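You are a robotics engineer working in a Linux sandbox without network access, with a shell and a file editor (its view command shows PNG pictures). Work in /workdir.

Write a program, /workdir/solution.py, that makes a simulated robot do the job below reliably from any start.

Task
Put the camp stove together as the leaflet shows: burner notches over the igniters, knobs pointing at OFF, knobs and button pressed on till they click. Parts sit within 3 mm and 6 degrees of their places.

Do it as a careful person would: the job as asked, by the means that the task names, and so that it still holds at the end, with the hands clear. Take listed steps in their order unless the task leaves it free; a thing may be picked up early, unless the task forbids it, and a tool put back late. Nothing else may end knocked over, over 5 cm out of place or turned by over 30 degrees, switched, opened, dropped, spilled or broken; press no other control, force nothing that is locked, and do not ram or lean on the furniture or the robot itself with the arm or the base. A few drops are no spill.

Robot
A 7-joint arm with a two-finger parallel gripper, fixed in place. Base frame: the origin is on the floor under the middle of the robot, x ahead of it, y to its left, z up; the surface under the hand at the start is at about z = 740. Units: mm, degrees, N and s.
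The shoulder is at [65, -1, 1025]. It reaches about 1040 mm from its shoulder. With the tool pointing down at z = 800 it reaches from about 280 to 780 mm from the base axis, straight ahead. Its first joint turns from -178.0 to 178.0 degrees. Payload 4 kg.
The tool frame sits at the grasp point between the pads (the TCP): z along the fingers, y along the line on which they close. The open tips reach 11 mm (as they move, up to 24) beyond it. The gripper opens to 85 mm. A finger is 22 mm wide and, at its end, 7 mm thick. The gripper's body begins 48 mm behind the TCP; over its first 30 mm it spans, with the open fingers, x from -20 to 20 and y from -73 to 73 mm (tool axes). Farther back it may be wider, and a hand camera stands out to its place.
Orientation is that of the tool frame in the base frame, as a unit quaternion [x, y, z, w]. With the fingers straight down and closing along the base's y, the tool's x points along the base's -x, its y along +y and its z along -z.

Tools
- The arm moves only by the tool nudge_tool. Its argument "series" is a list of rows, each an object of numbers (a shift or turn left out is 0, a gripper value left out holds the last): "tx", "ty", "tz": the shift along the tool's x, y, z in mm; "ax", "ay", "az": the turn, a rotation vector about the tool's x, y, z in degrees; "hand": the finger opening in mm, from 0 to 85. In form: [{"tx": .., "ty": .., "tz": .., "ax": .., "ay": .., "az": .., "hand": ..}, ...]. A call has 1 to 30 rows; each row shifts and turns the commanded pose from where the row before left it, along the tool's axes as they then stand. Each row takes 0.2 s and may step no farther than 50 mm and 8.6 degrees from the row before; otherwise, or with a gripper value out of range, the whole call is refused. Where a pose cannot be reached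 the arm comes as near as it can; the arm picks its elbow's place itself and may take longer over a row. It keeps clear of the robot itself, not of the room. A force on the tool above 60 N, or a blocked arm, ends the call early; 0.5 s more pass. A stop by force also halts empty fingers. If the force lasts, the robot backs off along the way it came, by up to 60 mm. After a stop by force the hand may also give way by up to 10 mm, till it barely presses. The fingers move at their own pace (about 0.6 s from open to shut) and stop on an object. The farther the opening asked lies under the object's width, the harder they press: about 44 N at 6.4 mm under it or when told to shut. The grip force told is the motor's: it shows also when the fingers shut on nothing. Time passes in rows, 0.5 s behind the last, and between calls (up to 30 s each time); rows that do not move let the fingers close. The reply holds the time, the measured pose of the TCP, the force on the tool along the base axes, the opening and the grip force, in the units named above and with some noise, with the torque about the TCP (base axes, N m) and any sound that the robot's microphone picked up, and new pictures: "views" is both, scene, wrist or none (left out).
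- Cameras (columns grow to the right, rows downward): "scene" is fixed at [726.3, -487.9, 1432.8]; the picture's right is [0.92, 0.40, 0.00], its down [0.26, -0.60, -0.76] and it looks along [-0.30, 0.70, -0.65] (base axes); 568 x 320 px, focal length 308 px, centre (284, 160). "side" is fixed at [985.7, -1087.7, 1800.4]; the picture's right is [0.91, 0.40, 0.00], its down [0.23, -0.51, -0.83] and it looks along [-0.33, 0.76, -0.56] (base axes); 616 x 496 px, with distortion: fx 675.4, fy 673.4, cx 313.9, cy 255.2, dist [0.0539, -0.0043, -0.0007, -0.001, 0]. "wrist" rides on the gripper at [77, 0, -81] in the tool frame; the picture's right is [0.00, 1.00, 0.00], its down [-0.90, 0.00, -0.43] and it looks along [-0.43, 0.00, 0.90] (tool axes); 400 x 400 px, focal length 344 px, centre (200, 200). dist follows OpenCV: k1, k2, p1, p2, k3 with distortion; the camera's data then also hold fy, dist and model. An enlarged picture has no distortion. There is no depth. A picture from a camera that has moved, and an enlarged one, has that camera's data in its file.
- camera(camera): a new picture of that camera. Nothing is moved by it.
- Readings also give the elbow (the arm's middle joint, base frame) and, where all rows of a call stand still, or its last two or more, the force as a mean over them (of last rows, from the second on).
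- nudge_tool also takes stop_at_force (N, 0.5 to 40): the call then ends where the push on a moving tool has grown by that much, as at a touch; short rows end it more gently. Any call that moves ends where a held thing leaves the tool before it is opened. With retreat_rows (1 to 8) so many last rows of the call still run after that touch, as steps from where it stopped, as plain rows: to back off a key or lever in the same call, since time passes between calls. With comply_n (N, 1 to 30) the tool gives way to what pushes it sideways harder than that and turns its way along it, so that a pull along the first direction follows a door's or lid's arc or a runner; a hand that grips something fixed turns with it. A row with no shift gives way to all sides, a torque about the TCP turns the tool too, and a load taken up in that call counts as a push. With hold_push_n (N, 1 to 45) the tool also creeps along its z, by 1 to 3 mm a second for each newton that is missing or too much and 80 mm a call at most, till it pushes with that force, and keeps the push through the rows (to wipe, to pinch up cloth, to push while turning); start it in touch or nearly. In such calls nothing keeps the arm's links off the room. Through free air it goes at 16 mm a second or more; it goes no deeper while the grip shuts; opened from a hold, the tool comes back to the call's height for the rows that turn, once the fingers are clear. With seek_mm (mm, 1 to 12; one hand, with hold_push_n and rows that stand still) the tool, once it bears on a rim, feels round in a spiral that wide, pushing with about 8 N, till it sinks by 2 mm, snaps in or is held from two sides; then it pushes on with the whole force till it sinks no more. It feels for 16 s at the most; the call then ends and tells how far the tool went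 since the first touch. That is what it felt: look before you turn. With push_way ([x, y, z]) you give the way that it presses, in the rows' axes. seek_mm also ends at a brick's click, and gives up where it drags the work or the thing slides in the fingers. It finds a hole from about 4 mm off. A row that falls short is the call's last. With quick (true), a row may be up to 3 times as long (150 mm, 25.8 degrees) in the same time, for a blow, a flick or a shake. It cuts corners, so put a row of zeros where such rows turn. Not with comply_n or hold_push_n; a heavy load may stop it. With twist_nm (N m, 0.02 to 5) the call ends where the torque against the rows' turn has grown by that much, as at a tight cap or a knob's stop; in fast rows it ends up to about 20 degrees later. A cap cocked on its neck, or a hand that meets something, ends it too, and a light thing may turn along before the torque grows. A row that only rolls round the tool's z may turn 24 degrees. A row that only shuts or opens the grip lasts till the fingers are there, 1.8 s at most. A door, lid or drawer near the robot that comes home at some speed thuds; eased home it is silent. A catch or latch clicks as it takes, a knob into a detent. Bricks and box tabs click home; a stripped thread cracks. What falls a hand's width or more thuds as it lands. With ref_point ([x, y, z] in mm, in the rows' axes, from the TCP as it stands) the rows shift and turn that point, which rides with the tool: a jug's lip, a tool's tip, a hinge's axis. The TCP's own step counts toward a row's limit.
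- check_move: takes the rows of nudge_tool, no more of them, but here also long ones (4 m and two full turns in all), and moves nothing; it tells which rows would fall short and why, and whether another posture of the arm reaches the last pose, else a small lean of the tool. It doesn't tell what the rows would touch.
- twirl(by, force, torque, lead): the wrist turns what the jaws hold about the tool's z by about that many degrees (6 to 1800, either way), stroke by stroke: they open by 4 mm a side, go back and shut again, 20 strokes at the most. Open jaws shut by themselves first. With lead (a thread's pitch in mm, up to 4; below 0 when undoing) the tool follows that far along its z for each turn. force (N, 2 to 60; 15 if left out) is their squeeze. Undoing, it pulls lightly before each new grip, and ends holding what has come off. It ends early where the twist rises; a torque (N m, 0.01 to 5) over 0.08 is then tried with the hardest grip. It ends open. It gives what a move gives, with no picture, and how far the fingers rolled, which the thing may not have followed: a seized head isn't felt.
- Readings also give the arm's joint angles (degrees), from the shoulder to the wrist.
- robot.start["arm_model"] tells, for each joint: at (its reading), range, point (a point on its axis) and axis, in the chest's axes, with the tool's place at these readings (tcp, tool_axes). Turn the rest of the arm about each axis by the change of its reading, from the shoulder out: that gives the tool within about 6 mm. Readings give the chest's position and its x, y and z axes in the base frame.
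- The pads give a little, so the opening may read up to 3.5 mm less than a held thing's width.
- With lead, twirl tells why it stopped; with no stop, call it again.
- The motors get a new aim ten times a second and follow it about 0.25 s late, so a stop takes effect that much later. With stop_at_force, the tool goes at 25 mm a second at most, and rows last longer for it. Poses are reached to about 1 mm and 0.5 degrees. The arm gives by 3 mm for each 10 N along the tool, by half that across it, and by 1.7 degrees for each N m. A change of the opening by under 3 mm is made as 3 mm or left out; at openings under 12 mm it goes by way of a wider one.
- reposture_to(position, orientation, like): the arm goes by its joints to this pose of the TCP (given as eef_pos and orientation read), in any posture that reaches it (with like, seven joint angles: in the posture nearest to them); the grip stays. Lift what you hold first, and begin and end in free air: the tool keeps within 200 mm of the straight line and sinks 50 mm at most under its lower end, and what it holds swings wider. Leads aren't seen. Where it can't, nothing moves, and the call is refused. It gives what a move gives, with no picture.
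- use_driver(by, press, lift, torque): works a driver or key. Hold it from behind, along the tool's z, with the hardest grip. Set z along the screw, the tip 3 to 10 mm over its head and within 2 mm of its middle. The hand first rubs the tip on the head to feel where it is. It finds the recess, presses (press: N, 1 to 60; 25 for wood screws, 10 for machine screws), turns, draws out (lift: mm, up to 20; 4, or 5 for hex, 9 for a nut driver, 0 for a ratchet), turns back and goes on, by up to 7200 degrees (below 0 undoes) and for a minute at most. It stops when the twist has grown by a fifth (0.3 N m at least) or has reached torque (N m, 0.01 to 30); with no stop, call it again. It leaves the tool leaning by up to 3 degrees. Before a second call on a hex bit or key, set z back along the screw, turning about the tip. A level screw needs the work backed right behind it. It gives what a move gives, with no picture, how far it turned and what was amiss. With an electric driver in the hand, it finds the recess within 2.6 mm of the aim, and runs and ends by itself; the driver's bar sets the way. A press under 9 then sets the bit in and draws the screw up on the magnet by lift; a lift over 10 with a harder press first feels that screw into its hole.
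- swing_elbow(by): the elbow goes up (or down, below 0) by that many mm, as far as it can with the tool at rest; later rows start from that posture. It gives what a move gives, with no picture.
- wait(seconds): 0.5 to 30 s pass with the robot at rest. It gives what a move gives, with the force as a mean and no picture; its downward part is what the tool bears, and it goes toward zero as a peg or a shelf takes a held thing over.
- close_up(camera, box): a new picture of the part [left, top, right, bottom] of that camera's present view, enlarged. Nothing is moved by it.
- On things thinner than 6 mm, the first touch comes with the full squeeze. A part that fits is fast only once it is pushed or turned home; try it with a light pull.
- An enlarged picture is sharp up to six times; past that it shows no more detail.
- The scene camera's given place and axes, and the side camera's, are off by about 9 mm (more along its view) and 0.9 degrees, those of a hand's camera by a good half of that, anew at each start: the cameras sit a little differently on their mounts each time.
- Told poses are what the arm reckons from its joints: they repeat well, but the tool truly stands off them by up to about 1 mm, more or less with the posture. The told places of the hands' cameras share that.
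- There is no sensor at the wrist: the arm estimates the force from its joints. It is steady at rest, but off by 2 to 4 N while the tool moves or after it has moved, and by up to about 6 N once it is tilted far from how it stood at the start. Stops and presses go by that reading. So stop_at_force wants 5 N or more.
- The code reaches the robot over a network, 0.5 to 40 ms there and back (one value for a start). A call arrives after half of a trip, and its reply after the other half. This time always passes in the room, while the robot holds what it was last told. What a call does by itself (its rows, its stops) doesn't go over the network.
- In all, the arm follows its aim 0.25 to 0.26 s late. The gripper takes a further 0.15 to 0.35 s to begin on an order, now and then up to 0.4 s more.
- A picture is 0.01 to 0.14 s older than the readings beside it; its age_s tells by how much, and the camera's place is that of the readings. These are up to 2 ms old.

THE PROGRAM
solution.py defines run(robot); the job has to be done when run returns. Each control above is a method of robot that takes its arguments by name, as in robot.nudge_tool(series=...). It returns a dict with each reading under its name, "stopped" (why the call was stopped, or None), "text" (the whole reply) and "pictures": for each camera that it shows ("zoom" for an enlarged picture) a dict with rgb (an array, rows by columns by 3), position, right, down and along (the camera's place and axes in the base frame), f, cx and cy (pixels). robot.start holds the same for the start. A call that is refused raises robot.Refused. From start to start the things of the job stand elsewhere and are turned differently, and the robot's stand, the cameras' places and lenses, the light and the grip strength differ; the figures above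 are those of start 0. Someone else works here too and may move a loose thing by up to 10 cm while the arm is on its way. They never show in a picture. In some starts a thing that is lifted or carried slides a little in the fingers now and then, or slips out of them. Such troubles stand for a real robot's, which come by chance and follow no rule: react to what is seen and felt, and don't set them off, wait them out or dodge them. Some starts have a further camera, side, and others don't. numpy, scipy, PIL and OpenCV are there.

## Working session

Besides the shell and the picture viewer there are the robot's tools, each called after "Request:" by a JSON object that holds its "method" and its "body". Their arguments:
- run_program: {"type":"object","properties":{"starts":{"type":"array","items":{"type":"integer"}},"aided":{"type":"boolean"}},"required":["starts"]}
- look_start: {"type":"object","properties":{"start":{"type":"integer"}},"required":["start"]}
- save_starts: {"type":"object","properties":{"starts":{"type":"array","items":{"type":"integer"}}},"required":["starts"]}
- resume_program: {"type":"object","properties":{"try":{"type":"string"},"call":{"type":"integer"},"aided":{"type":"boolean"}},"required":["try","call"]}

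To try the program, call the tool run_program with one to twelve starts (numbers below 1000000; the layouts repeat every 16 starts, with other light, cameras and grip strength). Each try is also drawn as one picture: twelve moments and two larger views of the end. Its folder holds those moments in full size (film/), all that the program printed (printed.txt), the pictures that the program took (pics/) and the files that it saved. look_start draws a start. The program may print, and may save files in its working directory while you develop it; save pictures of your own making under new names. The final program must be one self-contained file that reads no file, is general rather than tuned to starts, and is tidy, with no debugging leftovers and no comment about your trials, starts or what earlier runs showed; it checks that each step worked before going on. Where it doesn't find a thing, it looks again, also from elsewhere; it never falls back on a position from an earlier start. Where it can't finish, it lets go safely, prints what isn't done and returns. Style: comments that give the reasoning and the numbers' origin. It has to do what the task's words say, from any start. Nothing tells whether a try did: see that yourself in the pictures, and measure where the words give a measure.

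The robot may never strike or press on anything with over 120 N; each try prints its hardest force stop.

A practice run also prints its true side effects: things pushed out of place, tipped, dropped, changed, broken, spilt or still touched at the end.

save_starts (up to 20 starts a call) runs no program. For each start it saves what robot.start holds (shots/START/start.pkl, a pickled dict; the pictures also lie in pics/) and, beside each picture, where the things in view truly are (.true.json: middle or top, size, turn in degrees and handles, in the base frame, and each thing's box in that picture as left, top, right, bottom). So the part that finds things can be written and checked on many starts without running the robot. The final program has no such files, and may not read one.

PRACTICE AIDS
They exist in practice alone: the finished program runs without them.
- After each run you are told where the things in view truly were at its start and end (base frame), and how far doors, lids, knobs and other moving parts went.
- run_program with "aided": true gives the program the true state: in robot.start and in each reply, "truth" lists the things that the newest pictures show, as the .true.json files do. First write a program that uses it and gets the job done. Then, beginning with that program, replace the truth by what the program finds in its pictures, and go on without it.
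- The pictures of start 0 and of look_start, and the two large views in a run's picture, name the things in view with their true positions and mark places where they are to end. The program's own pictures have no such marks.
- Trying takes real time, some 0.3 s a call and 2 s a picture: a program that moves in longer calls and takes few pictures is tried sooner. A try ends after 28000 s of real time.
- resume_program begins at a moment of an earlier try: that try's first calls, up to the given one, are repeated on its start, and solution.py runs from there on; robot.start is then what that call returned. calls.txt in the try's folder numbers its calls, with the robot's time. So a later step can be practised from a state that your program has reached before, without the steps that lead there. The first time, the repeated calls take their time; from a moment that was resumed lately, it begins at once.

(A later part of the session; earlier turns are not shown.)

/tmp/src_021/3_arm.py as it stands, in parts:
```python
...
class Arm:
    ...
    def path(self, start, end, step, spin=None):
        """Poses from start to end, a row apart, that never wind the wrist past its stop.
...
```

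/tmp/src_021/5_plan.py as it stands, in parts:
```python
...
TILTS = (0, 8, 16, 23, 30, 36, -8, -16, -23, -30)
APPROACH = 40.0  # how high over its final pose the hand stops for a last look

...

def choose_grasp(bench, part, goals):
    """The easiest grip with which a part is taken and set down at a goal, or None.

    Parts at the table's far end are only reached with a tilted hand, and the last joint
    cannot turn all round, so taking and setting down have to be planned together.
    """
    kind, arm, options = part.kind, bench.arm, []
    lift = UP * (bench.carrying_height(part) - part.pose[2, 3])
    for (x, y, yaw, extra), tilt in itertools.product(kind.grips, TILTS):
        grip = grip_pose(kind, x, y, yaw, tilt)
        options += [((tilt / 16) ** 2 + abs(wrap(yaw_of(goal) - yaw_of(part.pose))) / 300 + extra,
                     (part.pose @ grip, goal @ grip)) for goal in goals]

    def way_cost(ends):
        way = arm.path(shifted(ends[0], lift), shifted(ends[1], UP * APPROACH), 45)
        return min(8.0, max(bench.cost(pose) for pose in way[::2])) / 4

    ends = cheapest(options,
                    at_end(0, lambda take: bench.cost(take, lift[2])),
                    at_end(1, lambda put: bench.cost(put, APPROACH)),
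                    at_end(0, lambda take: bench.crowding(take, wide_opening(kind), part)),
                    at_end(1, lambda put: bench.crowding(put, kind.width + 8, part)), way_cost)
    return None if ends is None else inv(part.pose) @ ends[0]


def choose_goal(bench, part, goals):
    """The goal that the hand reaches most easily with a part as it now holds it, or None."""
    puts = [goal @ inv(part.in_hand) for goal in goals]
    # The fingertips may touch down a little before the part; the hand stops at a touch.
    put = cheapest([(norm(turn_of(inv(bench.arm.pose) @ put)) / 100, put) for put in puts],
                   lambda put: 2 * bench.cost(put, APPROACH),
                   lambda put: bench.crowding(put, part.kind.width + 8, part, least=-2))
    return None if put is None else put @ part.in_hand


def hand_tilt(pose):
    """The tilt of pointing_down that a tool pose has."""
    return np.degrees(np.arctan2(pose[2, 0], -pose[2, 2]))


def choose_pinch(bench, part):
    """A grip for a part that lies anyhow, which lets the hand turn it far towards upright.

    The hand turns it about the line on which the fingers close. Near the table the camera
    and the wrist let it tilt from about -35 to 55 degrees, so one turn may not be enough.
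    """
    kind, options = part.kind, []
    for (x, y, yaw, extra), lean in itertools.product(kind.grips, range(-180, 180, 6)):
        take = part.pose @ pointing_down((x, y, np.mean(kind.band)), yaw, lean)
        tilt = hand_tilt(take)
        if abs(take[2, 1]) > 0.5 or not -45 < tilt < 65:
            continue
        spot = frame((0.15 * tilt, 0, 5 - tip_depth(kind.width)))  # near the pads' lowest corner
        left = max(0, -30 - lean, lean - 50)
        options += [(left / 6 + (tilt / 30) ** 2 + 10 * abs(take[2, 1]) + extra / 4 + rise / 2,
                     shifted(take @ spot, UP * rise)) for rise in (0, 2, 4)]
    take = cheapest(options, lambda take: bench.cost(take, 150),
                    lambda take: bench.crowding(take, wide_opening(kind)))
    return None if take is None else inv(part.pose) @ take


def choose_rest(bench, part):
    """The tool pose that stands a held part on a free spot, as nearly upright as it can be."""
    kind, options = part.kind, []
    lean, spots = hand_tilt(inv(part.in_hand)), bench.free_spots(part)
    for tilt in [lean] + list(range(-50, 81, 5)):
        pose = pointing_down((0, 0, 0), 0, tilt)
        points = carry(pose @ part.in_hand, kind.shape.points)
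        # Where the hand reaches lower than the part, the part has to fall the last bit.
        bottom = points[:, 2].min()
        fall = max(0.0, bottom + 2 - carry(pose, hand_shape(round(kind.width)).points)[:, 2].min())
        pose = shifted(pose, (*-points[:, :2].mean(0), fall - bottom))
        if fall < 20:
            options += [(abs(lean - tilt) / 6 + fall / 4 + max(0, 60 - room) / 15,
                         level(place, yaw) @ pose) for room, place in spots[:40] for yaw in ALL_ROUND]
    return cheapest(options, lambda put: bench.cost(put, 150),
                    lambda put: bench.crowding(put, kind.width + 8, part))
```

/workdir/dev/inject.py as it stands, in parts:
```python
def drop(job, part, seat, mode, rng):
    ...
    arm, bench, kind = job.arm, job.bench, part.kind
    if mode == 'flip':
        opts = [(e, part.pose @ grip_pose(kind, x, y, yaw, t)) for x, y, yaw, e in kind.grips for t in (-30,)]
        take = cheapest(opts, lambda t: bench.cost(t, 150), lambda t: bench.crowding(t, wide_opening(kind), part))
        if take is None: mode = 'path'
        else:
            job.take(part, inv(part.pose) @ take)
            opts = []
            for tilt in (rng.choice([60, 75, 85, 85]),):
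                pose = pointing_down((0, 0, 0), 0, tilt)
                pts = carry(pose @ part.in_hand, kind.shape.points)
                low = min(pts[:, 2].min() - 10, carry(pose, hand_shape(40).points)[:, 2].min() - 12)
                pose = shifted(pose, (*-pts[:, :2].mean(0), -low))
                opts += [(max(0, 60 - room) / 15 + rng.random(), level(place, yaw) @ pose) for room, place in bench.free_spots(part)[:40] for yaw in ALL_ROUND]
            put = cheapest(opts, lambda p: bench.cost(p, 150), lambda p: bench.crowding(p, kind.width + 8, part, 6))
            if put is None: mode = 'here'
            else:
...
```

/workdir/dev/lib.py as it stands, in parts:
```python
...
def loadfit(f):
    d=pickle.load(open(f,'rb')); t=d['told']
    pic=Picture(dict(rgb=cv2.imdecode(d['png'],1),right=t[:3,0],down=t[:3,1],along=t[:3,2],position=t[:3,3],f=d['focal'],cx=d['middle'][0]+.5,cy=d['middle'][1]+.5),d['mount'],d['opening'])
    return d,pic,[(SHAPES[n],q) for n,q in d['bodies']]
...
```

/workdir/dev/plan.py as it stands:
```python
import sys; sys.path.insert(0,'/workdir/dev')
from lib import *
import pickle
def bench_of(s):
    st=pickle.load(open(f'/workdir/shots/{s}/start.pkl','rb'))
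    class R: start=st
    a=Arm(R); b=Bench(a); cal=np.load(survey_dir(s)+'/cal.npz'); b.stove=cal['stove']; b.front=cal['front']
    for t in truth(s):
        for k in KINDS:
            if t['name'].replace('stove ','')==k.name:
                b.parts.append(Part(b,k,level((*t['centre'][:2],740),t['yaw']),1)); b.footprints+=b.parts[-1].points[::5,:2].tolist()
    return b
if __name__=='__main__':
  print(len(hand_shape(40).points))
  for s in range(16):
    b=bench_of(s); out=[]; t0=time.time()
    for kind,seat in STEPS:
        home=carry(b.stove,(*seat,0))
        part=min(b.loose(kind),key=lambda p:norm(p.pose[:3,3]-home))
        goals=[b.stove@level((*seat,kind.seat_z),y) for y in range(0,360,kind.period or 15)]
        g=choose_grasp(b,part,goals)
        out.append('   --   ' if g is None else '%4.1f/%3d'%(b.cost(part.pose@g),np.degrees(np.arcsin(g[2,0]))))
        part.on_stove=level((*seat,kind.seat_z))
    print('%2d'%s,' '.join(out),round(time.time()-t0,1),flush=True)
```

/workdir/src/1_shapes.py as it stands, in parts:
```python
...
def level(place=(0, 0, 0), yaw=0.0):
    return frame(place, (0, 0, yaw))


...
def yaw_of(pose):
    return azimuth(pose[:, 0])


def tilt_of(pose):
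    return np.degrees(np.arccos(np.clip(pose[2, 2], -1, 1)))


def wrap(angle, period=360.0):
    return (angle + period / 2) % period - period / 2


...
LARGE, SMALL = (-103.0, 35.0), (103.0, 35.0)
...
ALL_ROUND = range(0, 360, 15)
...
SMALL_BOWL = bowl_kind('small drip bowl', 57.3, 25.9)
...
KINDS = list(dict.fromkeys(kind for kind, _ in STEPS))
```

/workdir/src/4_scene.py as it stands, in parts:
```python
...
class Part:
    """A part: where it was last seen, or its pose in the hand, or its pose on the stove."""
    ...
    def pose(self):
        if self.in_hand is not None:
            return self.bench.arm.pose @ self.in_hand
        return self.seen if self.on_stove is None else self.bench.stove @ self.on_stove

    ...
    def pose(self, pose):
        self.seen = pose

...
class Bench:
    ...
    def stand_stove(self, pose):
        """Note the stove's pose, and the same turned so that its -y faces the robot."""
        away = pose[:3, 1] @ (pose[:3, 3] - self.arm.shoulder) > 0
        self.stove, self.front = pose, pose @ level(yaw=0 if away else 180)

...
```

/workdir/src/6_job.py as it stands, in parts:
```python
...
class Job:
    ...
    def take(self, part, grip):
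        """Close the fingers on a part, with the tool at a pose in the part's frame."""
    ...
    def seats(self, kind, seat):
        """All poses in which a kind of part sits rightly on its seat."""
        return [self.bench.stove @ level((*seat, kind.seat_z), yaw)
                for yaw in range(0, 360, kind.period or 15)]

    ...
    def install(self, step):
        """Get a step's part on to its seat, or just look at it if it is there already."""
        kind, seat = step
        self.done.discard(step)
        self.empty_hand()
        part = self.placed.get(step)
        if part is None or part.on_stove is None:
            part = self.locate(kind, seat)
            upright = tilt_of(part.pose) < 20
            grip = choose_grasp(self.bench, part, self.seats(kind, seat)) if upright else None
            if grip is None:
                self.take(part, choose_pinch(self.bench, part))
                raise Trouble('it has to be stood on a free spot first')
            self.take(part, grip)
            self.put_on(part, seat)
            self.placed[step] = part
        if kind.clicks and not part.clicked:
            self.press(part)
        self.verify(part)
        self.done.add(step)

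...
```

Request:
{"method": "run_program", "body": {"starts": [0,5,10,14]}}

```text
start 0: the program ran to its end; ended at 1560 s after 827 calls; force stops 0; side effects: none; picture: runs/023_start0/film.png
truly, at the start (base frame, mm): camp stove middle [468.0, 401.0, 782.0], turned -43.0 degrees; large drip bowl middle [-22.0, 587.0, 753.0], turned -127.0 degrees; large burner head middle [122.0, 431.0, 750.0], turned 39.0 degrees; large flame cap middle [181.0, 358.0, 746.0], turned -8.0 degrees; pan support middle [276.0, 686.0, 761.0], turned 38.0 degrees; small drip bowl middle [629.0, -50.0, 753.0], turned -90.0 degrees; small burner head middle [343.0, 195.0, 750.0], turned -105.0 degrees; small flame cap middle [461.0, 94.0, 746.0], turned -56.0 degrees; pan support middle [746.0, 202.0, 761.0], turned -33.0 degrees; stove knob middle [193.0, 547.0, 754.0], turned -177.0 degrees; stove knob middle [596.0, 88.0, 754.0], turned -132.0 degrees; igniter button middle [831.0, 45.0, 749.0], turned 158.0 degrees
truly, at the end (base frame, mm): camp stove middle [468.0, 401.0, 782.0], turned -43.0 degrees; large drip bowl middle [411.0, 492.0, 807.0], turned -121.0 degrees; large burner head middle [411.0, 492.0, 820.0], turned -44.0 degrees; large flame cap middle [412.0, 492.0, 830.0], turned -17.0 degrees; pan support middle [412.0, 491.0, 831.0], turned 137.0 degrees; small drip bowl middle [562.0, 350.0, 807.0], turned -89.0 degrees; small burner head middle [561.0, 350.0, 820.0], turned -44.0 degrees; small flame cap middle [561.0, 350.0, 830.0], turned -66.0 degrees; pan support middle [561.0, 350.0, 831.0], turned -44.0 degrees; stove knob middle [320.0, 395.0, 827.0], turned -44.0 degrees; stove knob middle [470.0, 253.0, 827.0], turned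 -43.0 degrees; igniter button middle [395.0, 324.0, 822.0], turned 73.0 degrees
large drip bowl, try 1: INJECTED path
small drip bowl, try 1: a move was stopped: stopped in row 5: the held thing left the tool; the commanded pose is now the measured one
large burner head, try 1: INJECTED flip
large burner head, try 2: it has to be stood on a free spot first
small burner head, try 1: a move was stopped: stopped in row 5: the held thing left the tool; the commanded pose is now the measured one
large flame cap, try 1: a move was stopped: stopped in row 7: the held thing left the tool; the commanded pose is now the measured one
small flame cap, try 1: INJECTED flip
small flame cap, try 2: it has to be stood on a free spot first
pan support, try 1: INJECTED path
pan support, try 2: it has to be stood on a free spot first
pan support, try 1: INJECTED path
pan support, try 2: it has to be stood on a free spot first
pan support, try 3: a move was stopped: stopped in row 6: the held thing left the tool; the commanded pose is now the measured one
knob, try 1: INJECTED path
knob, try 1: INJECTED flip
knob, try 2: it has to be stood on a free spot first
knob, try 3: it has to be stood on a free spot first
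igniter button, try 1: INJECTED flip
The stove is put together.

start 5: the program ran to its end; ended at 1360 s after 742 calls; force stops 0; side effects: none; picture: runs/023_start5/film.png
truly, at the start (base frame, mm): camp stove middle [542.0, -53.0, 782.0], turned -89.0 degrees; large drip bowl middle [412.0, 435.0, 753.0], turned 3.0 degrees; large burner head middle [368.0, 231.0, 750.0], turned -106.0 degrees; large flame cap middle [343.0, 64.0, 746.0], turned 100.0 degrees; pan support middle [628.0, 293.0, 761.0], turned -109.0 degrees; small drip bowl middle [355.0, -496.0, 753.0], turned -115.0 degrees; small burner head middle [340.0, -151.0, 750.0], turned -30.0 degrees; small flame cap middle [334.0, -65.0, 746.0], turned 19.0 degrees; pan support middle [616.0, -430.0, 761.0], turned -83.0 degrees; stove knob middle [474.0, 223.0, 754.0], turned -51.0 degrees; stove knob middle [452.0, -345.0, 754.0], turned -127.0 degrees; igniter button middle [489.0, -490.0, 749.0], turned -177.0 degrees
truly, at the end (base frame, mm): camp stove middle [542.0, -53.0, 782.0], turned -89.0 degrees; large drip bowl middle [568.0, 50.0, 807.0], turned 4.0 degrees; large burner head middle [568.0, 50.0, 820.0], turned -90.0 degrees; large flame cap middle [568.0, 50.0, 830.0], turned 98.0 degrees; pan support middle [567.0, 51.0, 831.0], turned -89.0 degrees; small drip bowl middle [570.0, -156.0, 807.0], turned -121.0 degrees; small burner head middle [570.0, -156.0, 820.0], turned -89.0 degrees; small flame cap middle [570.0, -155.0, 830.0], turned 111.0 degrees; pan support middle [570.0, -156.0, 831.0], turned -89.0 degrees; stove knob middle [434.0, 49.0, 827.0], turned -89.0 degrees; stove knob middle [437.0, -157.0, 827.0], turned -91.0 degrees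; igniter button middle [435.0, -54.0, 822.0], turned 50.0 degrees
large drip bowl, try 1: INJECTED path
small drip bowl, try 1: INJECTED path
large burner head, try 1: INJECTED flip
large burner head, try 2: it has to be stood on a free spot first
small burner head, try 1: INJECTED flip
small burner head, try 2: it has to be stood on a free spot first
large flame cap, try 1: INJECTED path
small flame cap, try 1: INJECTED flip
small flame cap, try 2: it has to be stood on a free spot first
pan support, try 1: INJECTED path
pan support, try 1: INJECTED path
knob, try 1: INJECTED flip
knob, try 2: it has to be stood on a free spot first
knob, try 1: INJECTED path
igniter button, try 1: a move was stopped: stopped in row 6: the arm was blocked (forearm on something outside); the commanded pose is now the measured one
The stove is put together.

start 10: the program ran to its end; ended at 608 s after 188 calls; force stops 0; side effects: none; picture: runs/023_start10/film.png
truly, at the start (base frame, mm): camp stove middle [547.0, 345.0, 782.0], turned -43.0 degrees; large drip bowl middle [40.0, 511.0, 753.0], turned 5.0 degrees; large burner head middle [138.0, 344.0, 750.0], turned 93.0 degrees; large flame cap middle [214.0, 440.0, 746.0], turned -15.0 degrees; pan support middle [293.0, 676.0, 761.0], turned -57.0 degrees; small drip bowl middle [675.0, -106.0, 753.0], turned -32.0 degrees; small burner head middle [549.0, 7.0, 750.0], turned -115.0 degrees; small flame cap middle [460.0, 141.0, 746.0], turned 35.0 degrees; pan support middle [826.0, 125.0, 761.0], turned -40.0 degrees; stove knob middle [204.0, 554.0, 754.0], turned -16.0 degrees; stove knob middle [711.0, 41.0, 754.0], turned -104.0 degrees; igniter button middle [851.0, -80.0, 749.0],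 turned 83.0 degrees
truly, at the end (base frame, mm): camp stove middle [547.0, 345.0, 782.0], turned -43.0 degrees; large drip bowl middle [490.0, 435.0, 807.0], turned 28.0 degrees; large burner head middle [138.0, 344.0, 750.0], turned 93.0 degrees; large flame cap middle [216.0, 438.0, 746.0], turned -16.0 degrees; pan support middle [293.0, 676.0, 761.0], turned -57.0 degrees; small drip bowl middle [682.0, 123.0, 780.0], turned -31.0 degrees; small burner head middle [549.0, 7.0, 750.0], turned -115.0 degrees; small flame cap middle [460.0, 141.0, 746.0], turned 35.0 degrees; pan support middle [827.0, 125.0, 761.0], turned -40.0 degrees; stove knob middle [210.0, 565.0, 754.0], turned -16.0 degrees; stove knob middle [711.0, 41.0, 754.0], turned -104.0 degrees; igniter button middle [851.0, -80.0, 749.0], turned 83.0 degrees; press leaflet middle [885.0, 404.0, 873.0], turned 135.0 degrees
large drip bowl, try 1: INJECTED path
small drip bowl, try 1: INJECTED path
small drip bowl, try 2: the hand could not get at it
small drip bowl, try 3: the hand could not get at it
small drip bowl, try 4: the hand could not get at it
small drip bowl, try 5: the hand could not get at it
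small drip bowl, try 6: the hand could not get at it
small drip bowl, try 7: the hand could not get at it
small drip bowl, try 8: the hand could not get at it
small drip bowl, try 9: the hand could not get at it
small drip bowl, try 10: the hand could not get at it
small drip bowl, try 11: the hand could not get at it
small drip bowl, try 12: the hand could not get at it
Given up: small drip bowl, after 12 tries.
Not put on: small drip bowl, large burner head, small burner head, large flame cap, small flame cap, pan support, pan support, knob, knob, igniter button.

start 14: the program ran to its end; ended at 1830 s after 944 calls; force stops 0; side effects: none; picture: runs/023_start14/film.png
truly, at the start (base frame, mm): camp stove middle [422.0, 410.0, 782.0], turned -39.0 degrees; large drip bowl middle [-45.0, 635.0, 753.0], turned -97.0 degrees; large burner head middle [106.0, 510.0, 750.0], turned -75.0 degrees; large flame cap middle [149.0, 361.0, 746.0], turned -93.0 degrees; pan support middle [216.0, 743.0, 761.0], turned -65.0 degrees; small drip bowl middle [555.0, -36.0, 753.0], turned 130.0 degrees; small burner head middle [379.0, 163.0, 750.0], turned -54.0 degrees; small flame cap middle [280.0, 244.0, 746.0], turned -75.0 degrees; pan support middle [750.0, 213.0, 761.0], turned 23.0 degrees; stove knob middle [167.0, 568.0, 754.0], turned 31.0 degrees; stove knob middle [608.0, 112.0, 754.0], turned -105.0 degrees; igniter button middle [717.0, -55.0, 749.0], turned -1.0 degrees
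truly, at the end (base frame, mm): camp stove middle [422.0, 410.0, 782.0], turned -39.0 degrees; large drip bowl middle [359.0, 496.0, 807.0], turned -70.0 degrees; large burner head middle [359.0, 497.0, 820.0], turned -39.0 degrees; large flame cap middle [359.0, 496.0, 830.0], turned 91.0 degrees; pan support middle [358.0, 496.0, 831.0], turned -39.0 degrees; small drip bowl middle [519.0, 366.0, 807.0], turned 131.0 degrees; small burner head middle [519.0, 366.0, 820.0], turned -39.0 degrees; small flame cap middle [518.0, 366.0, 830.0], turned -155.0 degrees; pan support middle [518.0, 366.0, 831.0], turned 51.0 degrees; stove knob middle [274.0, 393.0, 827.0], turned -37.0 degrees; stove knob middle [434.0, 263.0, 827.0], turned -36.0 degrees; igniter button middle [354.0, 328.0, 822.0], turned -129.0 degrees
large drip bowl, try 1: INJECTED path
small drip bowl, try 1: INJECTED path
large burner head, try 1: INJECTED path
small burner head, try 1: INJECTED flip
small burner head, try 2: it has to be stood on a free spot first
small burner head, try 3: it has to be stood on a free spot first
small burner head, try 4: it has to be stood on a free spot first
small burner head, try 5: it has to be stood on a free spot first
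small burner head, try 6: it has to be stood on a free spot first
small burner head, try 7: it has to be stood on a free spot first
large flame cap, try 1: INJECTED flip
large flame cap, try 2: it has to be stood on a free spot first
small flame cap, try 1: INJECTED flip
small flame cap, try 2: it has to be stood on a free spot first
pan support, try 1: INJECTED path
pan support, try 1: INJECTED path
knob, try 1: INJECTED path
knob, try 2: it has to be stood on a free spot first
knob, try 1: INJECTED path
igniter button, try 1: INJECTED flip
igniter button, try 2: it has to be stood on a free spot first
The stove is put together.
```

```bash
cd /workdir; grep -n "recover t\|  take t\|!! \|nudge.*stop_at" runs/023_start14/log.txt | cut -c1-230 | sed -n '14,48p'; echo; grep -n "recover t" runs/023_start10/log.txt | cut -c1-200 | head -4; echo; grep -n -B6 -A3 "blocked" runs/023_start5/log.txt | cut -c1-330; grep -n "blocked" runs/023_start5/calls.txt | cut -c1-300
```

```text
81:      nudge t=279.2 {'stop_at_force': 8.0} pos=[574.6, 357.1, 836.4] F=[-1.9, -0.4, 5.3] w=3.6 gf=24.6 stopped=None [] 
96:      nudge t=310.3 {'stop_at_force': 8.0} pos=[106.4, 508.9, 762.6] F=[-0.9, 2.0, 1.0] w=72.0 gf=0.0 stopped=None [] 
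98:  take t=312.9 tilt -8 q=[85.8, 44.1, -1.9, 101.1, 11.1, 28.0, 143.3]
107:  recover t=346.4 large burner head [149.13 507.66 740.  ] [  -0.     -0.   -135.77] tilt 0 from [155.79 506.79 853.31]
113:      nudge t=369.9 {'stop_at_force': 8.0} pos=[148.6, 509.4, 762.4] F=[-1.3, -0.3, 0.0] w=72.5 gf=0.1 stopped=None [] 
115:  take t=371.9 tilt -8 q=[89.5, 51.7, 13.2, 82.9, -8.2, 53.5, 33.5]
123:      nudge t=381.2 {'stop_at_force': 8.0} pos=[357.3, 494.7, 846.6] F=[-1.0, 1.5, -0.9] w=57.1 gf=28.7 stopped=None [] 
124:      nudge t=383.5 {'stop_at_force': 8.0} pos=[356.9, 495.8, 832.3] F=[-2.2, -1.0, 5.2] w=57.1 gf=29.0 stopped=None [] 
139:      nudge t=410.0 {'stop_at_force': 8.0} pos=[380.1, 156.4, 765.9] F=[-0.6, 0.5, 1.4] w=58.5 gf=0.1 stopped=None [] 
141:  take t=412.0 tilt -30 q=[14.3, 41.2, 18.9, 131.8, -80.8, 42.7, -12.5]
150:  recover t=458.5 small burner head [512.9   32.62 760.11] [  -2.34 -179.79   -0.06] tilt 180 from [514.48  51.79 803.63]
154:      nudge t=473.6 {'stop_at_force': 8.0} pos=[508.1, 37.7, 767.8] F=[-0.2, 0.2, -1.6] w=58.5 gf=0.0 stopped=None [] 
156:  take t=475.6 tilt -42 q=[17.2, 50.0, -19.7, 122.3, 93.4, 55.3, 14.9]
157:      nudge t=488.9 {'stop_at_force': 8.0} pos=[0.5, 671.4, 765.5] F=[-2.7, 0.1, 3.5] w=43.7 gf=28.1 stopped=stopped in row 11: the force on the tool changed by as much as was asked; the commanded pose now lies on the r [('sto
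166:  recover t=524.6 small burner head [-51.36 701.62 760.37] [-174.67  -43.01    0.22] tilt 180 from [-15.99 680.63 764.48]
170:      nudge t=542.2 {'stop_at_force': 8.0} pos=[-46.0, 698.1, 768.0] F=[-2.0, -0.1, 2.7] w=58.5 gf=0.0 stopped=None [] 
172:  take t=544.3 tilt -42 q=[79.1, 61.9, -8.4, 75.1, -55.8, 36.6, -71.6]
173:      nudge t=562.5 {'stop_at_force': 8.0} pos=[-35.8, 634.1, 766.1] F=[-0.6, 0.3, 1.8] w=43.7 gf=29.0 stopped=stopped in row 12: the force on the tool changed by as much as was asked; the commanded pose now lies on the r [('s
181:  recover t=596.8 small burner head [-95.42 630.64 760.67] [157.21  87.56  -0.14] tilt 180 from [-54.18 633.74 765.66]
185:      nudge t=614.9 {'stop_at_force': 8.0} pos=[-88.4, 627.9, 768.3] F=[-0.6, 0.3, 2.0] w=58.5 gf=0.1 stopped=None [] 
187:  take t=616.4 tilt -42 q=[92.1, 57.2, 10.5, 87.3, -76.8, 47.9, -53.1]
188:      nudge t=634.1 {'stop_at_force': 8.0} pos=[-35.1, 632.5, 766.9] F=[-0.7, 1.6, 1.4] w=44.0 gf=28.6 stopped=stopped in row 11: the force on the tool changed by as much as was asked; the commanded pose now lies on the r [('s
196:  recover t=668.9 small burner head [-96.59 624.51 760.63] [ 25.8  178.13  -0.09] tilt 180 from [-54.38 633.18 765.1 ]
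200:      nudge t=685.1 {'stop_at_force': 8.0} pos=[-90.4, 627.2, 768.9] F=[-0.3, 1.1, -0.1] w=58.0 gf=0.2 stopped=None [] 
202:  take t=687.2 tilt -42 q=[88.5, 76.0, 8.5, 38.0, -46.0, 88.4, -55.7]
203:      nudge t=703.2 {'stop_at_force': 8.0} pos=[-34.3, 632.3, 765.5] F=[-0.2, 1.3, 1.6] w=43.7 gf=28.6 stopped=stopped in row 11: the force on the tool changed by as much as was asked; the commanded pose now lies on the r [('s
211:  recover t=735.5 small burner head [-103.24  631.36  760.51] [168.22  63.97  -0.11] tilt 180 from [-54.02 632.34 764.76]
215:      nudge t=753.2 {'stop_at_force': 8.0} pos=[-96.8, 633.7, 768.0] F=[-1.9, 2.0, 0.7] w=58.5 gf=0.0 stopped=None [] 
217:  take t=754.7 tilt -42 q=[87.6, 72.1, 4.7, 47.6, -45.8, 78.8, -57.9]
218:      nudge t=770.8 {'stop_at_force': 8.0} pos=[-36.5, 635.1, 765.4] F=[-1.2, 0.9, 2.4] w=43.7 gf=29.1 stopped=stopped in row 12: the force on the tool changed by as much as was asked; the commanded pose now lies on the r [('s
227:  recover t=801.7 small burner head [-53.24 643.56 762.03] [-126.59  -12.08  127.  ] tilt 90 from [-55.07 634.74 765.95]
231:      nudge t=814.1 {'stop_at_force': 8.0} pos=[-58.8, 637.4, 776.9] F=[-1.2, -0.9, 1.7] w=58.5 gf=0.0 stopped=None [] 
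233:  take t=816.2 tilt 11 q=[93.8, 52.0, -1.7, 81.6, -20.9, 31.6, 109.2]
234:      nudge t=826.6 {'stop_at_force': 8.0} pos=[-39.8, 631.9, 766.7] F=[-0.3, 0.8, -0.2] w=43.7 gf=29.2 stopped=stopped in row 12: the force on the tool changed by as much as was asked; the commanded pose now lies on the r [('
242:  recover t=854.1 small burner head [-46.21 628.54 740.  ] [  0.     0.   -50.46] tilt 0 from [-54.72 632.43 760.5 ]

25:  recover t=127.4 large drip bowl [160.73 506.56 745.72] [ 0.52 -5.64 84.51] tilt 5 from [168.74 488.01 856.04]
66:  recover t=232.1 small drip bowl [675.06 128.4  772.1 ] [ 18.07  42.08 -36.81] tilt 45 from [649.09 192.96 854.98]
74:  recover t=270.5 small drip bowl [675.16 128.32 771.46] [ 17.84  41.93 -37.07] tilt 45 from [682.   122.01 781.55]
82:  recover t=309.6 small drip bowl [675.18 128.38 771.34] [ 17.97  41.85 -37.14] tilt 45 from [682.07 121.96 780.95]

500-  locate t=1260.2 ===== igniter button [ 489.33 -490.49  740.  ] [-0. -0.  0.]
501-      fit 121 inspect q=0.99 n=260 (0.99 0.99) spread=[0.02 0.02 0.01 0.01 0.01 5.  ]
502-  inspect t=1266.3 True [ 489.89 -489.57  740.  ] [ 0.   -0.    0.01]
503-      nudge t=1269.3 {'stop_at_force': 8.0} pos=[493.7, -482.3, 769.1] F=[1.5, -1.6, 2.6] w=34.4 gf=0.1 stopped=None [] 
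504-      nudge t=1270.8 {} pos=[493.3, -482.5, 769.6] F=[1.4, -0.8, 1.8] w=19.6 gf=25.5 stopped=None [] 
505-  take t=1270.8 tilt -30 q=[-23.5, 62.4, 24.1, 66.8, 10.9, 50.9, 88.0]
506:      nudge t=1283.6 {} pos=[386.9, -463.1, 811.4] F=[5.3, -2.7, 4.8] w=19.6 gf=26.3 stopped=stopped in row 6: the arm was blocked (forearm on something outside); the commanded pose is now the measured o [('the forearm leant on something, up to 61 N', ''), ('hardest press of base, trunk or arm so far', '58 N'), ('stops so fa
507-        move travel 135 miss [ 20.94  -3.98 -14.74] [ 0.57 -2.    1.2 ]
508-      nudge t=1284.5 {} pos=[387.2, -463.1, 811.4] F=[5.2, -2.8, 4.8] w=19.6 gf=25.7 stopped=None [('the forearm leant on something, up to 11 N', ''), ('hardest press of base, trunk or arm so far', '58 N'), ('stops so far', 1)] 
509-      nudge t=1287.2 {} pos=[388.3, -463.0, 922.9] F=[7.0, -0.7, 3.2] w=19.6 gf=25.8 stopped=None [('the forearm leant on something, up to 8 N', ''), ('hardest press of base, trunk or arm so far', '58 N'), ('stops so far', 1)] 
```

```bash
cd /workdir; cat dev/plan2.py; grep -n "" runs/023_start5/calls.txt | awk -F: '$1>0' | grep -n "12[78][0-9]\.[0-9]" | cut -c1-200 | head -12; ls runs/023_start10/*.pkl | tail -3; head -c 600 runs/023_start5/calls.txt
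```

```text
import sys; sys.path.insert(0,'/workdir/dev')
from plan import *
rng=np.random.default_rng(0)
for s in range(0,16,3):
  for tau in (180,90):
    b=bench_of(s); out=[]; t0=time.time()
    for kind,seat in STEPS:
        home=carry(b.stove,(*seat,0))
        part=min(b.loose(kind),key=lambda p:norm(p.pose[:3,3]-home))
        was=part.pose
        R=level(yaw=rng.uniform(0,360))@frame(turn=(0,tau if kind.radius<40 or tau==180 else 30,0))@level(yaw=rng.uniform(0,360))
        pts=carry(R,kind.shape.points)
        part.pose=shifted(R,was[:3,3]-[*pts[:,:2].mean(0),pts[:,2].min()])
        g=choose_pinch(b,part)
        if g is None: out.append('    --     ')
        else:
            tk=hand_tilt(part.pose@g); part.in_hand=inv(g)
            put=choose_rest(b,part)
            out.append('%3d>  --   '%tk if put is None else '%3d>%3d:%3d'%(tk,hand_tilt(put),tilt_of(put@part.in_hand)))
        part.in_hand=None
        part.on_stove=level((*seat,kind.seat_z))
    print('%2d'%s,tau,' | '.join(out),round(time.time()-t0,1),flush=True)
680:680:680 1270.8 s nudge_tool
681:681:681 1272.6 s nudge_tool
682:682:682 1279.1 s nudge_tool
683:683:683 1281.8 s nudge_tool
684:684:684 1283.6 s nudge_tool
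685:685:685 1284.5 s nudge_tool
686:686:686 1287.2 s nudge_tool
runs/023_start10/fit_026.pkl
runs/023_start10/fit_027.pkl
runs/023_start10/fit_028.pkl
1 6.3 s reposture_to
2 7.3 s nudge_tool
3 7.3 s camera
4 7.5 s camera
5 7.6 s camera
6 11.5 s nudge_tool
7 11.6 s camera
8 16.9 s nudge_tool
9 16.9 s camera
10 21.5 s nudge_tool
11 21.5 s camera
12 26.0 s nudge_tool
13 26.0 s camera
14 30.4 s nudge_tool
15 30.5 s camera
16 33.9 s nudge_tool
17 34.0 s camera
18 37.7 s nudge_tool
19 37.8 s camera
20 42.0 s nudge_tool
21 42.0 s camera
22 45.9 s nudge_tool
23 45.9 s camera
24 49.2 s nudge_tool
25 49.3 s camera
26 55.7 s nudge_tool
27 55.8 s camera
28 57.0 s close_up
29 65.4 s nudge_tool
30 66.9 s nudge_tool
31 66.9 s close_up
32 67.9 s nudge_tool
```

View /workdir/runs/023_start10/film.png

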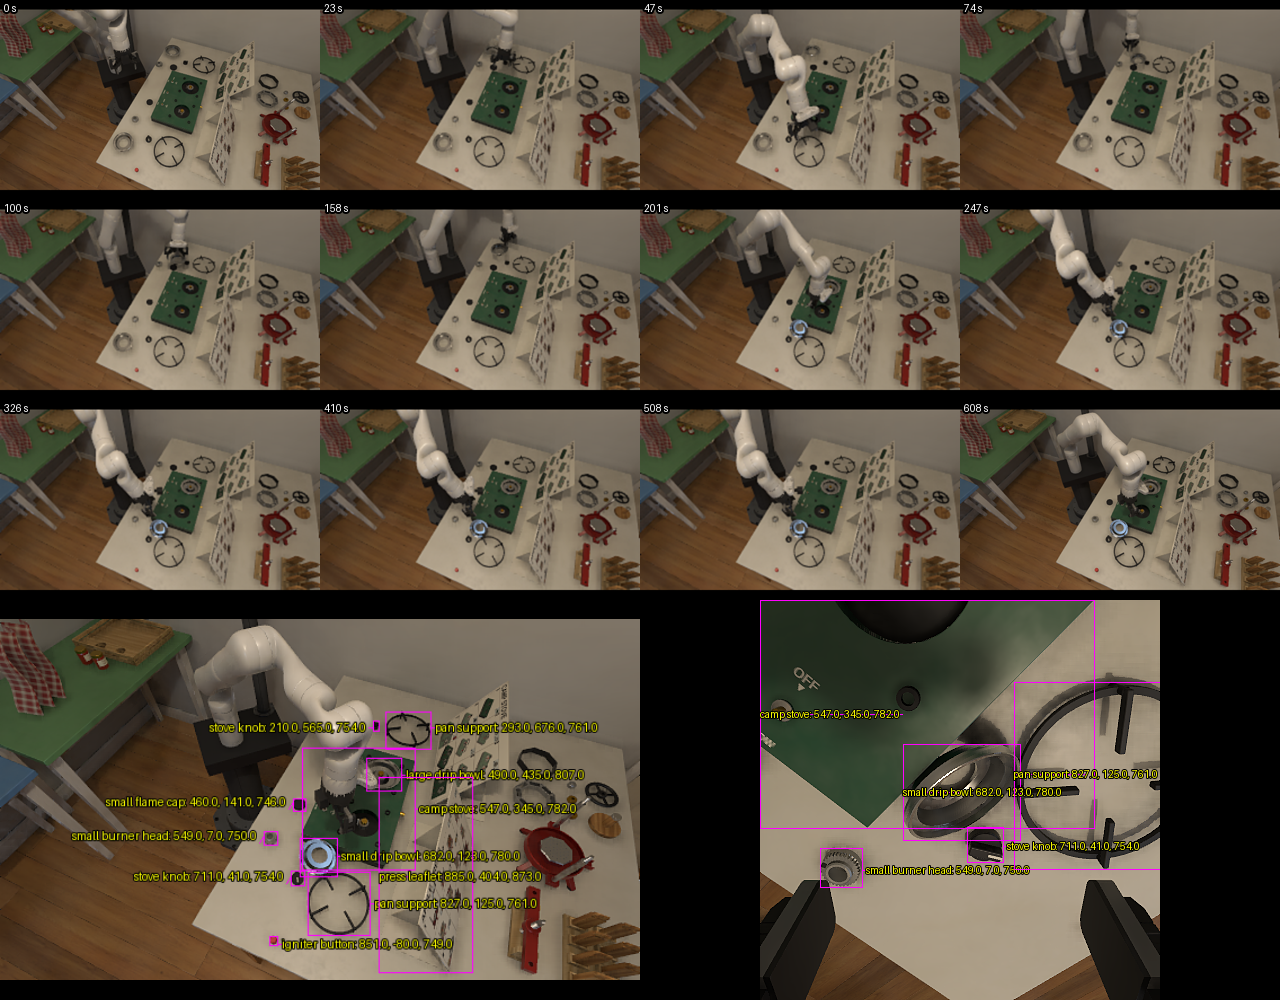

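```bash
cd /workdir; python3 - <<'E'
p='/workdir/src/5_plan.py'; s=open(p).read()
s=s.replace('''def choose_grasp(bench, part, goals):''','''def hand_tilt(pose):
    """The tilt of pointing_down that a tool pose has."""
    return np.degrees(np.arctan2(pose[2, 0], -pose[2, 2]))


def askew(take):
    """A cost of taking a part that leans: the fingers should close about on the level.

    Near the table the camera and the wrist let the hand tilt from -45 to 65 degrees at most.
    """
    return 10 * abs(take[2, 1]) if abs(take[2, 1]) < 0.5 and -45 < hand_tilt(take) < 65 else np.inf


def choose_grasp(bench, part, goals):''',1)
a=s.index('def hand_tilt(pose):',s.index('def choose_goal')); b=s.index('def choose_pinch')
s=s[:a]+s[b:]
s=s.replace('''        options += [((tilt / 16) ** 2 + abs(wrap(yaw_of(goal) - yaw_of(part.pose))) / 300 + extra,
                     (part.pose @ grip, goal @ grip)) for goal in goals]
''','''        cost = (tilt / 16) ** 2 + extra + askew(part.pose @ grip)
        options += [(cost + abs(wrap(yaw_of(goal) - yaw_of(part.pose))) / 300,
                     (part.pose @ grip, goal @ grip)) for goal in goals]
''')
s=s.replace('''    The hand turns it about the line on which the fingers close. Near the table the camera
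    and the wrist let it tilt from about -35 to 55 degrees, so one turn may not be enough.
''','''    The hand turns it about the line on which the fingers close, by little more than a
    right angle, so a part that lies upside down needs two turns.
''')
s=s.replace('''        if abs(take[2, 1]) > 0.5 or not -45 < tilt < 65:
            continue
''','')
s=s.replace("(left / 6 + (tilt / 30) ** 2 + 10 * abs(take[2, 1]) + extra / 4 + rise / 2,","(left / 4 + (tilt / 30) ** 2 + askew(take) + extra / 4 + rise / 2,")
s=s.replace("for tilt in [lean] + list(range(-50, 81, 5)):","for tilt in [np.clip(lean, -45, 65), *range(-45, 66, 5)]:")
s=s.replace("abs(lean - tilt) / 6 + fall / 4","abs(lean - tilt) / 3 + fall / 4")
open(p,'w').write(s)
p='/workdir/src/6_job.py'; s=open(p).read()
s=s.replace('''            upright = tilt_of(part.pose) < 20
            grip = choose_grasp(self.bench, part, self.seats(kind, seat)) if upright else None
''','''            grip = choose_grasp(self.bench, part, self.seats(kind, seat))
''')
open(p,'w').write(s)
E
cat dev/plan.py; cat > dev/q11.py <<'E'
import sys; sys.path.insert(0,'/workdir/dev')
from plan import *
d,pic,bodies=loadfit('runs/023_start10/fit_028.pkl')
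b=bench_of(10); b.stand_stove(bodies[0][1]); b.parts=[Part(b,[k for k in KINDS if k.shape is s][0],q,1) for s,q in bodies[1:]]
part=Part(b,SMALL_BOWL,d['pose'],1); b.parts.append(part); print(d['caller'],tilt_of(part.pose))
t=time.time()
g=choose_grasp(b,part,[b.stove@level((*SMALL,SMALL_BOWL.seat_z),y) for y in range(0,360,15)])
print(g if g is None else (hand_tilt(part.pose@g),(part.pose@g)[2,1],hand_tilt(g)),time.time()-t)
print(choose_pinch(b,part))
E
python3 dev/q11.py; python3 dev/plan2.py
```

```text
import sys; sys.path.insert(0,'/workdir/dev')
from lib import *
import pickle
def bench_of(s):
    st=pickle.load(open(f'/workdir/shots/{s}/start.pkl','rb'))
    class R: start=st
    a=Arm(R); b=Bench(a); cal=np.load(survey_dir(s)+'/cal.npz'); b.stove=cal['stove']; b.front=cal['front']
    for t in truth(s):
        for k in KINDS:
            if t['name'].replace('stove ','')==k.name:
                b.parts.append(Part(b,k,level((*t['centre'][:2],740),t['yaw']),1)); b.footprints+=b.parts[-1].points[::5,:2].tolist()
    return b
if __name__=='__main__':
  print(len(hand_shape(40).points))
  for s in range(16):
    b=bench_of(s); out=[]; t0=time.time()
    for kind,seat in STEPS:
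        home=carry(b.stove,(*seat,0))
        part=min(b.loose(kind),key=lambda p:norm(p.pose[:3,3]-home))
        goals=[b.stove@level((*seat,kind.seat_z),y) for y in range(0,360,kind.period or 15)]
        g=choose_grasp(b,part,goals)
        out.append('   --   ' if g is None else '%4.1f/%3d'%(b.cost(part.pose@g),np.degrees(np.arcsin(g[2,0]))))
        part.on_stove=level((*seat,kind.seat_z))
    print('%2d'%s,' '.join(out),round(time.time()-t0,1),flush=True)
views 44.90691439836192
(np.float64(21.784324200024372), np.float64(-0.0651702791013938), np.float64(-23.0)) 0.9125058650970459
None
 0 180     --      |     --      | -42> 65: 72 | -42> 65: 73 | -42> 65: 73 | -42> 65: 73 |  29>-45:105 | -29> 65: 85 | -42> 65: 73 | -42> 65: 73 | -42> 65: 72 33.6
 0 90  29>  0:  0 | -29>  0:  0 | -18> 65:  7 | -42> 48:  0 | -18> 65:  6 | -18> 65:  6 |  -3> 24:  0 |   5>-23:  0 | -18> 65:  7 | -36> 54:  0 | -42> 48:  0 21.4
 3 180     --      |     --      | -42> 65: 73 | -42> 65: 72 | -42> 65: 72 | -42> 65: 72 |  48>-45: 87 |  29>-45:105 | -42> 65: 72 | -42> 65: 73 | -42> 65: 72 32.9
 3 90  53> 48:  0 |  29>  0:  0 | -36> 54:  0 | -36> 54:  0 | -36> 54:  0 | -23> 65:  1 |  15> 42:  0 |  -1>-24:  0 | -42> 48:  0 | -18> 65:  7 |   0> 65: 25 23.7
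 6 180     --      |     --      | -42> 65: 72 | -42> 65: 72 | -42> 65: 72 | -42> 65: 72 | -29> 65: 85 |  42>-45: 93 | -42> 65: 72 | -42> 65: 72 | -42> 45: 92 39.3
 6 90 -29>  0:  0 | -29>  0:  0 | -42> 48:  0 | -24> 59:  5 | -42> 48:  0 |   0> 65: 24 |   5> 17:  0 |  20> 42:  0 | -18> 65:  7 |  -5> 65: 19 | -42> 48:  0 25.9
 9 180     --      |     --      | -42> 65: 72 | -42> 65: 72 | -42> 65: 72 | -42> 65: 73 | -29> 65: 85 | -36> 65: 79 | -42> 65: 72 | -42> 65: 73 | -42> 65: 73 28.5
 9 90  50>  --    |  44> 65:  1 | -36> 54:  0 | -42> 48:  0 | -41> 48:  0 |     --      |  24> 53:  0 |  27> 48:  0 |   0> 65: 25 |   6> 65: 31 | -24> 65:  1 17.7
12 180     --      |     --      | -42> 65: 72 | -42> 65: 72 | -42> 65: 73 | -42> 65: 72 | -29> 65: 85 |  29>-45:105 | -42> 65: 73 | -42> 65: 72 | -42> 65: 73 29.4
12 90  29>  0:  0 |  29>  0:  0 | -41> 48:  0 | -18> 65:  6 | -30> 59:  0 |   0>-45: 45 |  24> 54:  0 |  23> 48:  0 | -23> 65:  1 | -12> 65: 13 |   0>-45: 45 22.4
15 180     --      |     --      | -42> 65: 73 | -42> 65: 72 | -42> 65: 72 | -42> 65: 72 | -29> 65: 85 | -36> 65: 79 | -42> 65: 73 | -42> 65: 73 | -42> 65: 72 23.9
15 90 -29>  0:  0 |  52> 48:  0 | -23> 65:  1 | -18> 65:  6 | -42> 48:  0 |  -5> 65: 19 |   8> 17:  0 |  52> 59:  0 |  17>-45: 27 | -36> 54:  0 |   0> 65: 25 20.1
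```

```bash
cd /workdir; cat > dev/q12.py <<'E'
import sys; sys.path.insert(0,'/workdir/dev')
from plan import *
b=bench_of(0); a=b.arm; print(a.hand,a.upper,a.fore); m=a.robot.start['arm_model']
np.set_printoptions(precision=1,suppress=True)
for k,v in m.items(): print(k,np.array(v) if not isinstance(v,str) else v)
E
python3 dev/q12.py
```

```text
309.5007269781446 420.71606815048085 314.35487907777093
at [83.3  7.4 -1.7 88.7  0.2 84.  95. ]
range [[-175.  175.]
 [-126.  126.]
 [-175.  175.]
 [   2.  145.]
 [-175.  175.]
 [-117.  117.]
 [-175.  175.]]
point [[  60.     0.  -128.4]
 [  65.3   -0.6    0. ]
 [  74.9   25.7  208.6]
 [  71.7   53.3  417.2]
 [  83.4  260.3  395.1]
 [  92.4  365.2  383.9]
 [  92.   365.1  216.4]]
axis [[ 0.   0.   1. ]
 [-1.   0.1  0. ]
 [-0.  -0.1 -1. ]
 [-1.   0.1  0. ]
 [-0.1 -1.   0.1]
 [-1.   0.1  0. ]
 [ 0.   0.   1. ]]
slides [False False False False False False False]
tcp [ 91.8 364.9  74.4]
tool_axes [[-1.  0.  0.]
 [ 0.  1. -0.]
 [-0. -0. -1.]]
```

```bash
cd /workdir; python3 - <<'E'
p='/workdir/src/5_plan.py'; s=open(p).read()
s=s.replace('''    """A cost of taking a part that leans: the fingers should close about on the level.

    Near the table the camera and the wrist let the hand tilt from -45 to 65 degrees at most.
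    """
    return 10 * abs(take[2, 1]) if abs(take[2, 1]) < 0.5 and -45 < hand_tilt(take) < 65 else np.inf
''','''    """A cost of taking a part that leans: the fingers should close about on the level."""
    slope, tilt = abs(take[2, 1]), hand_tilt(take)
    return 10 * slope if slope < 0.5 and LEAST_TILT < tilt < MOST_TILT else np.inf
''')
s=s.replace('''APPROACH = 40.0''','''# Tilted farther, the camera would meet the table, or the forearm the stove.
LEAST_TILT, MOST_TILT = -45, 60
APPROACH = 40.0''')
s=s.replace("for tilt in [np.clip(lean, -45, 65), *range(-45, 66, 5)]:","for tilt in range(LEAST_TILT, MOST_TILT + 1, 3):")
s=s.replace("options += [(abs(lean - tilt) / 3 + fall / 4 + max(0, 60 - room) / 15,\n                         level(place, yaw) @ pose) for room, place in spots[:40] for yaw in ALL_ROUND]",
"cost = abs(lean - tilt) / 4 + (tilt / 40) ** 2 + fall / 4\n            options += [(cost + max(0, 60 - room) / 15, level(place, yaw) @ pose)\n                        for room, place in spots[:40] for yaw in ALL_ROUND]")
open(p,'w').write(s)
E
sed -i 's/(rng.choice(\[60, 75, 85, 85\]),)/(rng.choice([50, 60, 70]),)/' dev/inject.py
python3 dev/plan2.py | cut -c1-200 & python3 dev/plan.py; wait; sh dev/mk.sh dev/inject.py
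```

```text
774
 0  0.0/  0  0.0/  0  0.1/  0  0.7/ -8  0.0/ -8  0.0/ -8  0.0/  8  0.0/  8  0.0/  0  0.0/  0  0.0/-23 12.9
 1  0.0/  0  0.0/  0  0.1/  0  2.7/ -7  0.0/ -8  0.0/ -8  0.0/  8  0.0/  0  0.0/  0  0.0/  0  0.0/ -8 12.3
 2  0.0/  0  0.0/  0  0.0/  0  0.1/ -8  0.0/ -8  0.0/ -8  0.0/ 16  0.0/ -8  0.0/  0  0.0/  0  0.0/ -8 12.9
 3  0.0/  0  0.0/  0  0.2/  0  0.0/  0  0.0/  8  0.2/  0  0.0/-16  0.0/  8  0.0/  0  0.0/  0  0.2/-16 12.2
 4  0.0/  0  0.0/  8  0.0/ -8  0.0/-16  0.0/  8  0.0/ 15  0.0/ 16  0.0/ 23  0.0/ -7  0.0/  8  0.3/ 16 8.5
 5  0.0/  0  0.0/  0  0.5/  0  0.8/  8  0.4/ -8  0.5/ -8  0.0/  0  0.0/  0  0.0/  0  0.0/  0  0.0/  0 11.2
 6  0.0/  0  0.0/  0  0.0/ -8  0.1/  0  0.0/  8  0.0/  0  0.0/  8  0.0/ 23  0.0/  0  0.0/ -8  0.0/  8 12.5
 7  0.0/  0  0.0/  0  0.0/ -8  0.0/ -8  0.0/ -8  0.5/ -8  0.0/ 16  0.0/ 16  0.0/  0  0.0/  0  0.1/ 23 11.5
 8  0.0/  0  0.0/  0  0.0/  0  0.1/  0  0.0/  8  0.0/  7  0.0/ 23  0.2/ 16  0.0/ 16  0.3/ 16  0.0/ 16 9.6
 9  0.0/  0  0.0/  0  0.0/ -8  0.7/ -8  0.0/  8  0.0/ 29  0.0/ 16  0.0/ 29  0.0/  0  0.0/  0  0.0/  0 9.4
10  0.0/  0  0.0/  0  0.0/ -8  0.0/  0  0.0/ -8  0.0/ -8  0.0/  8  0.0/ 16  0.0/  0  0.0/  0  0.1/ 23 12.5
11  0.0/  0  0.0/  0  0.0/ -8  0.5/ -8  0.0/ 16  0.0/  8  0.6/ 29  0.0/  8  0.0/  7  0.0/  0  0.0/ -8 9.0
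12  0.0/  0  0.0/  0  0.0/  0  0.1/  0  0.0/ -8  0.0/  8  0.4/ 16  0.0/  8  0.0/  0  0.0/  0  0.0/ -7 11.9
13  0.0/  0  0.0/  0  0.0/ -8  0.0/  0  0.5/  8  0.0/  8  0.0/ 23  0.0/ 16  0.0/  8  0.0/  0  0.3/ 23 8.1
14  0.0/  0  0.0/  0  0.0/  0  0.2/  8  0.0/ -8  0.1/ -7  0.0/  8  0.0/  8  0.0/  0  0.0/  0  0.0/ -8 12.5
15  0.0/  0  0.0/  0  0.0/ -8  0.0/-16  0.0/ 16  0.0/ 16  0.2/ 16  0.3/ 23  0.0/  0  0.0/  8  0.0/ 16 8.7
 0 180     --      |     --      | -42> 59: 77 | -42> 59: 78 | -42> 59: 78 | -42> 59: 78 |  29>-45:105 | -29> 59: 90 | -42> 59: 78 | -42> 59: 78 | -42> 59: 78 32.6
 0 90  29>  0:  0 | -29>  0:  0 | -18> 59: 12 | -42> 48:  0 | -18> 59: 11 | -18> 59: 11 |  -3> 24:  0 |   5>-24:  0 | -18> 59: 11 | -36> 54:  0 | -42> 48:  0 22.3
 3 180     --      |     --      | -42> 59: 78 | -42> 59: 78 | -42> 59: 78 | -42> 59: 77 |  48>-45: 87 |  29>-45:105 | -42> 59: 78 | -42> 59: 78 | -42> 59: 78 31.3
 3 90  53> 48:  0 |  29>  0:  0 | -36> 54:  0 | -36> 54:  0 | -36> 54:  0 | -23> 59:  5 |  15> 42:  0 |  -1>-24:  0 | -42> 48:  0 | -18> 59: 11 |   0> 59: 30 23.7
 6 180     --      |     --      | -42> 59: 78 | -42> 59: 78 | -42> 59: 77 | -42> 59: 77 | -29> 59: 90 |  42>-45: 93 | -42> 59: 78 | -42> 59: 78 | -42> 48: 89 39.1
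 6 90 -29>  0:  0 | -29>  0:  0 | -42> 48:  0 | -24> 59:  5 | -42> 48:  0 |   0> 59: 29 |   5> 18:  0 |  20> 42:  0 | -18> 59: 12 |  -5> 59: 24 | -42> 48:  0 24.8
 9 180     --      |     --      | -42> 59: 78 | -42> 59: 77 | -42> 59: 77 | -42> 59: 78 | -29> 59: 90 | -36> 59: 83 | -42> 59: 78 | -42> 59: 78 | -42> 59: 78 27.2
 9 90  50>  --    |  44> 59:  5 | -36> 54:  0 | -42> 48:  0 | -41> 48:  0 |     --      |  24> 54:  0 |  27> 48:  0 |   0> 59: 30 |   6> 59: 36 | -24> 59:  5 17.9
12 180     --      |     --      | -42> 59: 78 | -42> 59: 78 | -42> 59: 78 | -42> 59: 78 | -29> 59: 90 |  29>-45:105 | -42> 59: 78 | -42> 59: 78 | -42> 59: 78 27.9
12 90  29>  0:  0 |  29>  0:  0 | -41> 48:  0 | -18> 59: 11 | -30> 54:  6 |   0>-45: 45 |  24> 54:  0 |  23> 48:  0 | -23> 59:  5 | -12> 59: 18 |   0>-45: 45 23.1
15 180     --      |     --      | -42> 59: 78 | -42> 59: 78 | -42> 59: 78 | -42> 59: 78 | -29> 59: 90 | -36> 59: 83 | -42> 59: 78 | -42> 59: 78 | -42> 59: 77 25.3
15 90 -29>  0:  0 |  52> 48:  0 | -23> 59:  6 | -18> 59: 11 | -42> 48:  0 |  -5> 59: 24 |   8> 18:  0 |  52> 59:  0 |  17>-45: 27 | -36> 54:  0 |   0> 59: 30 19.8
```

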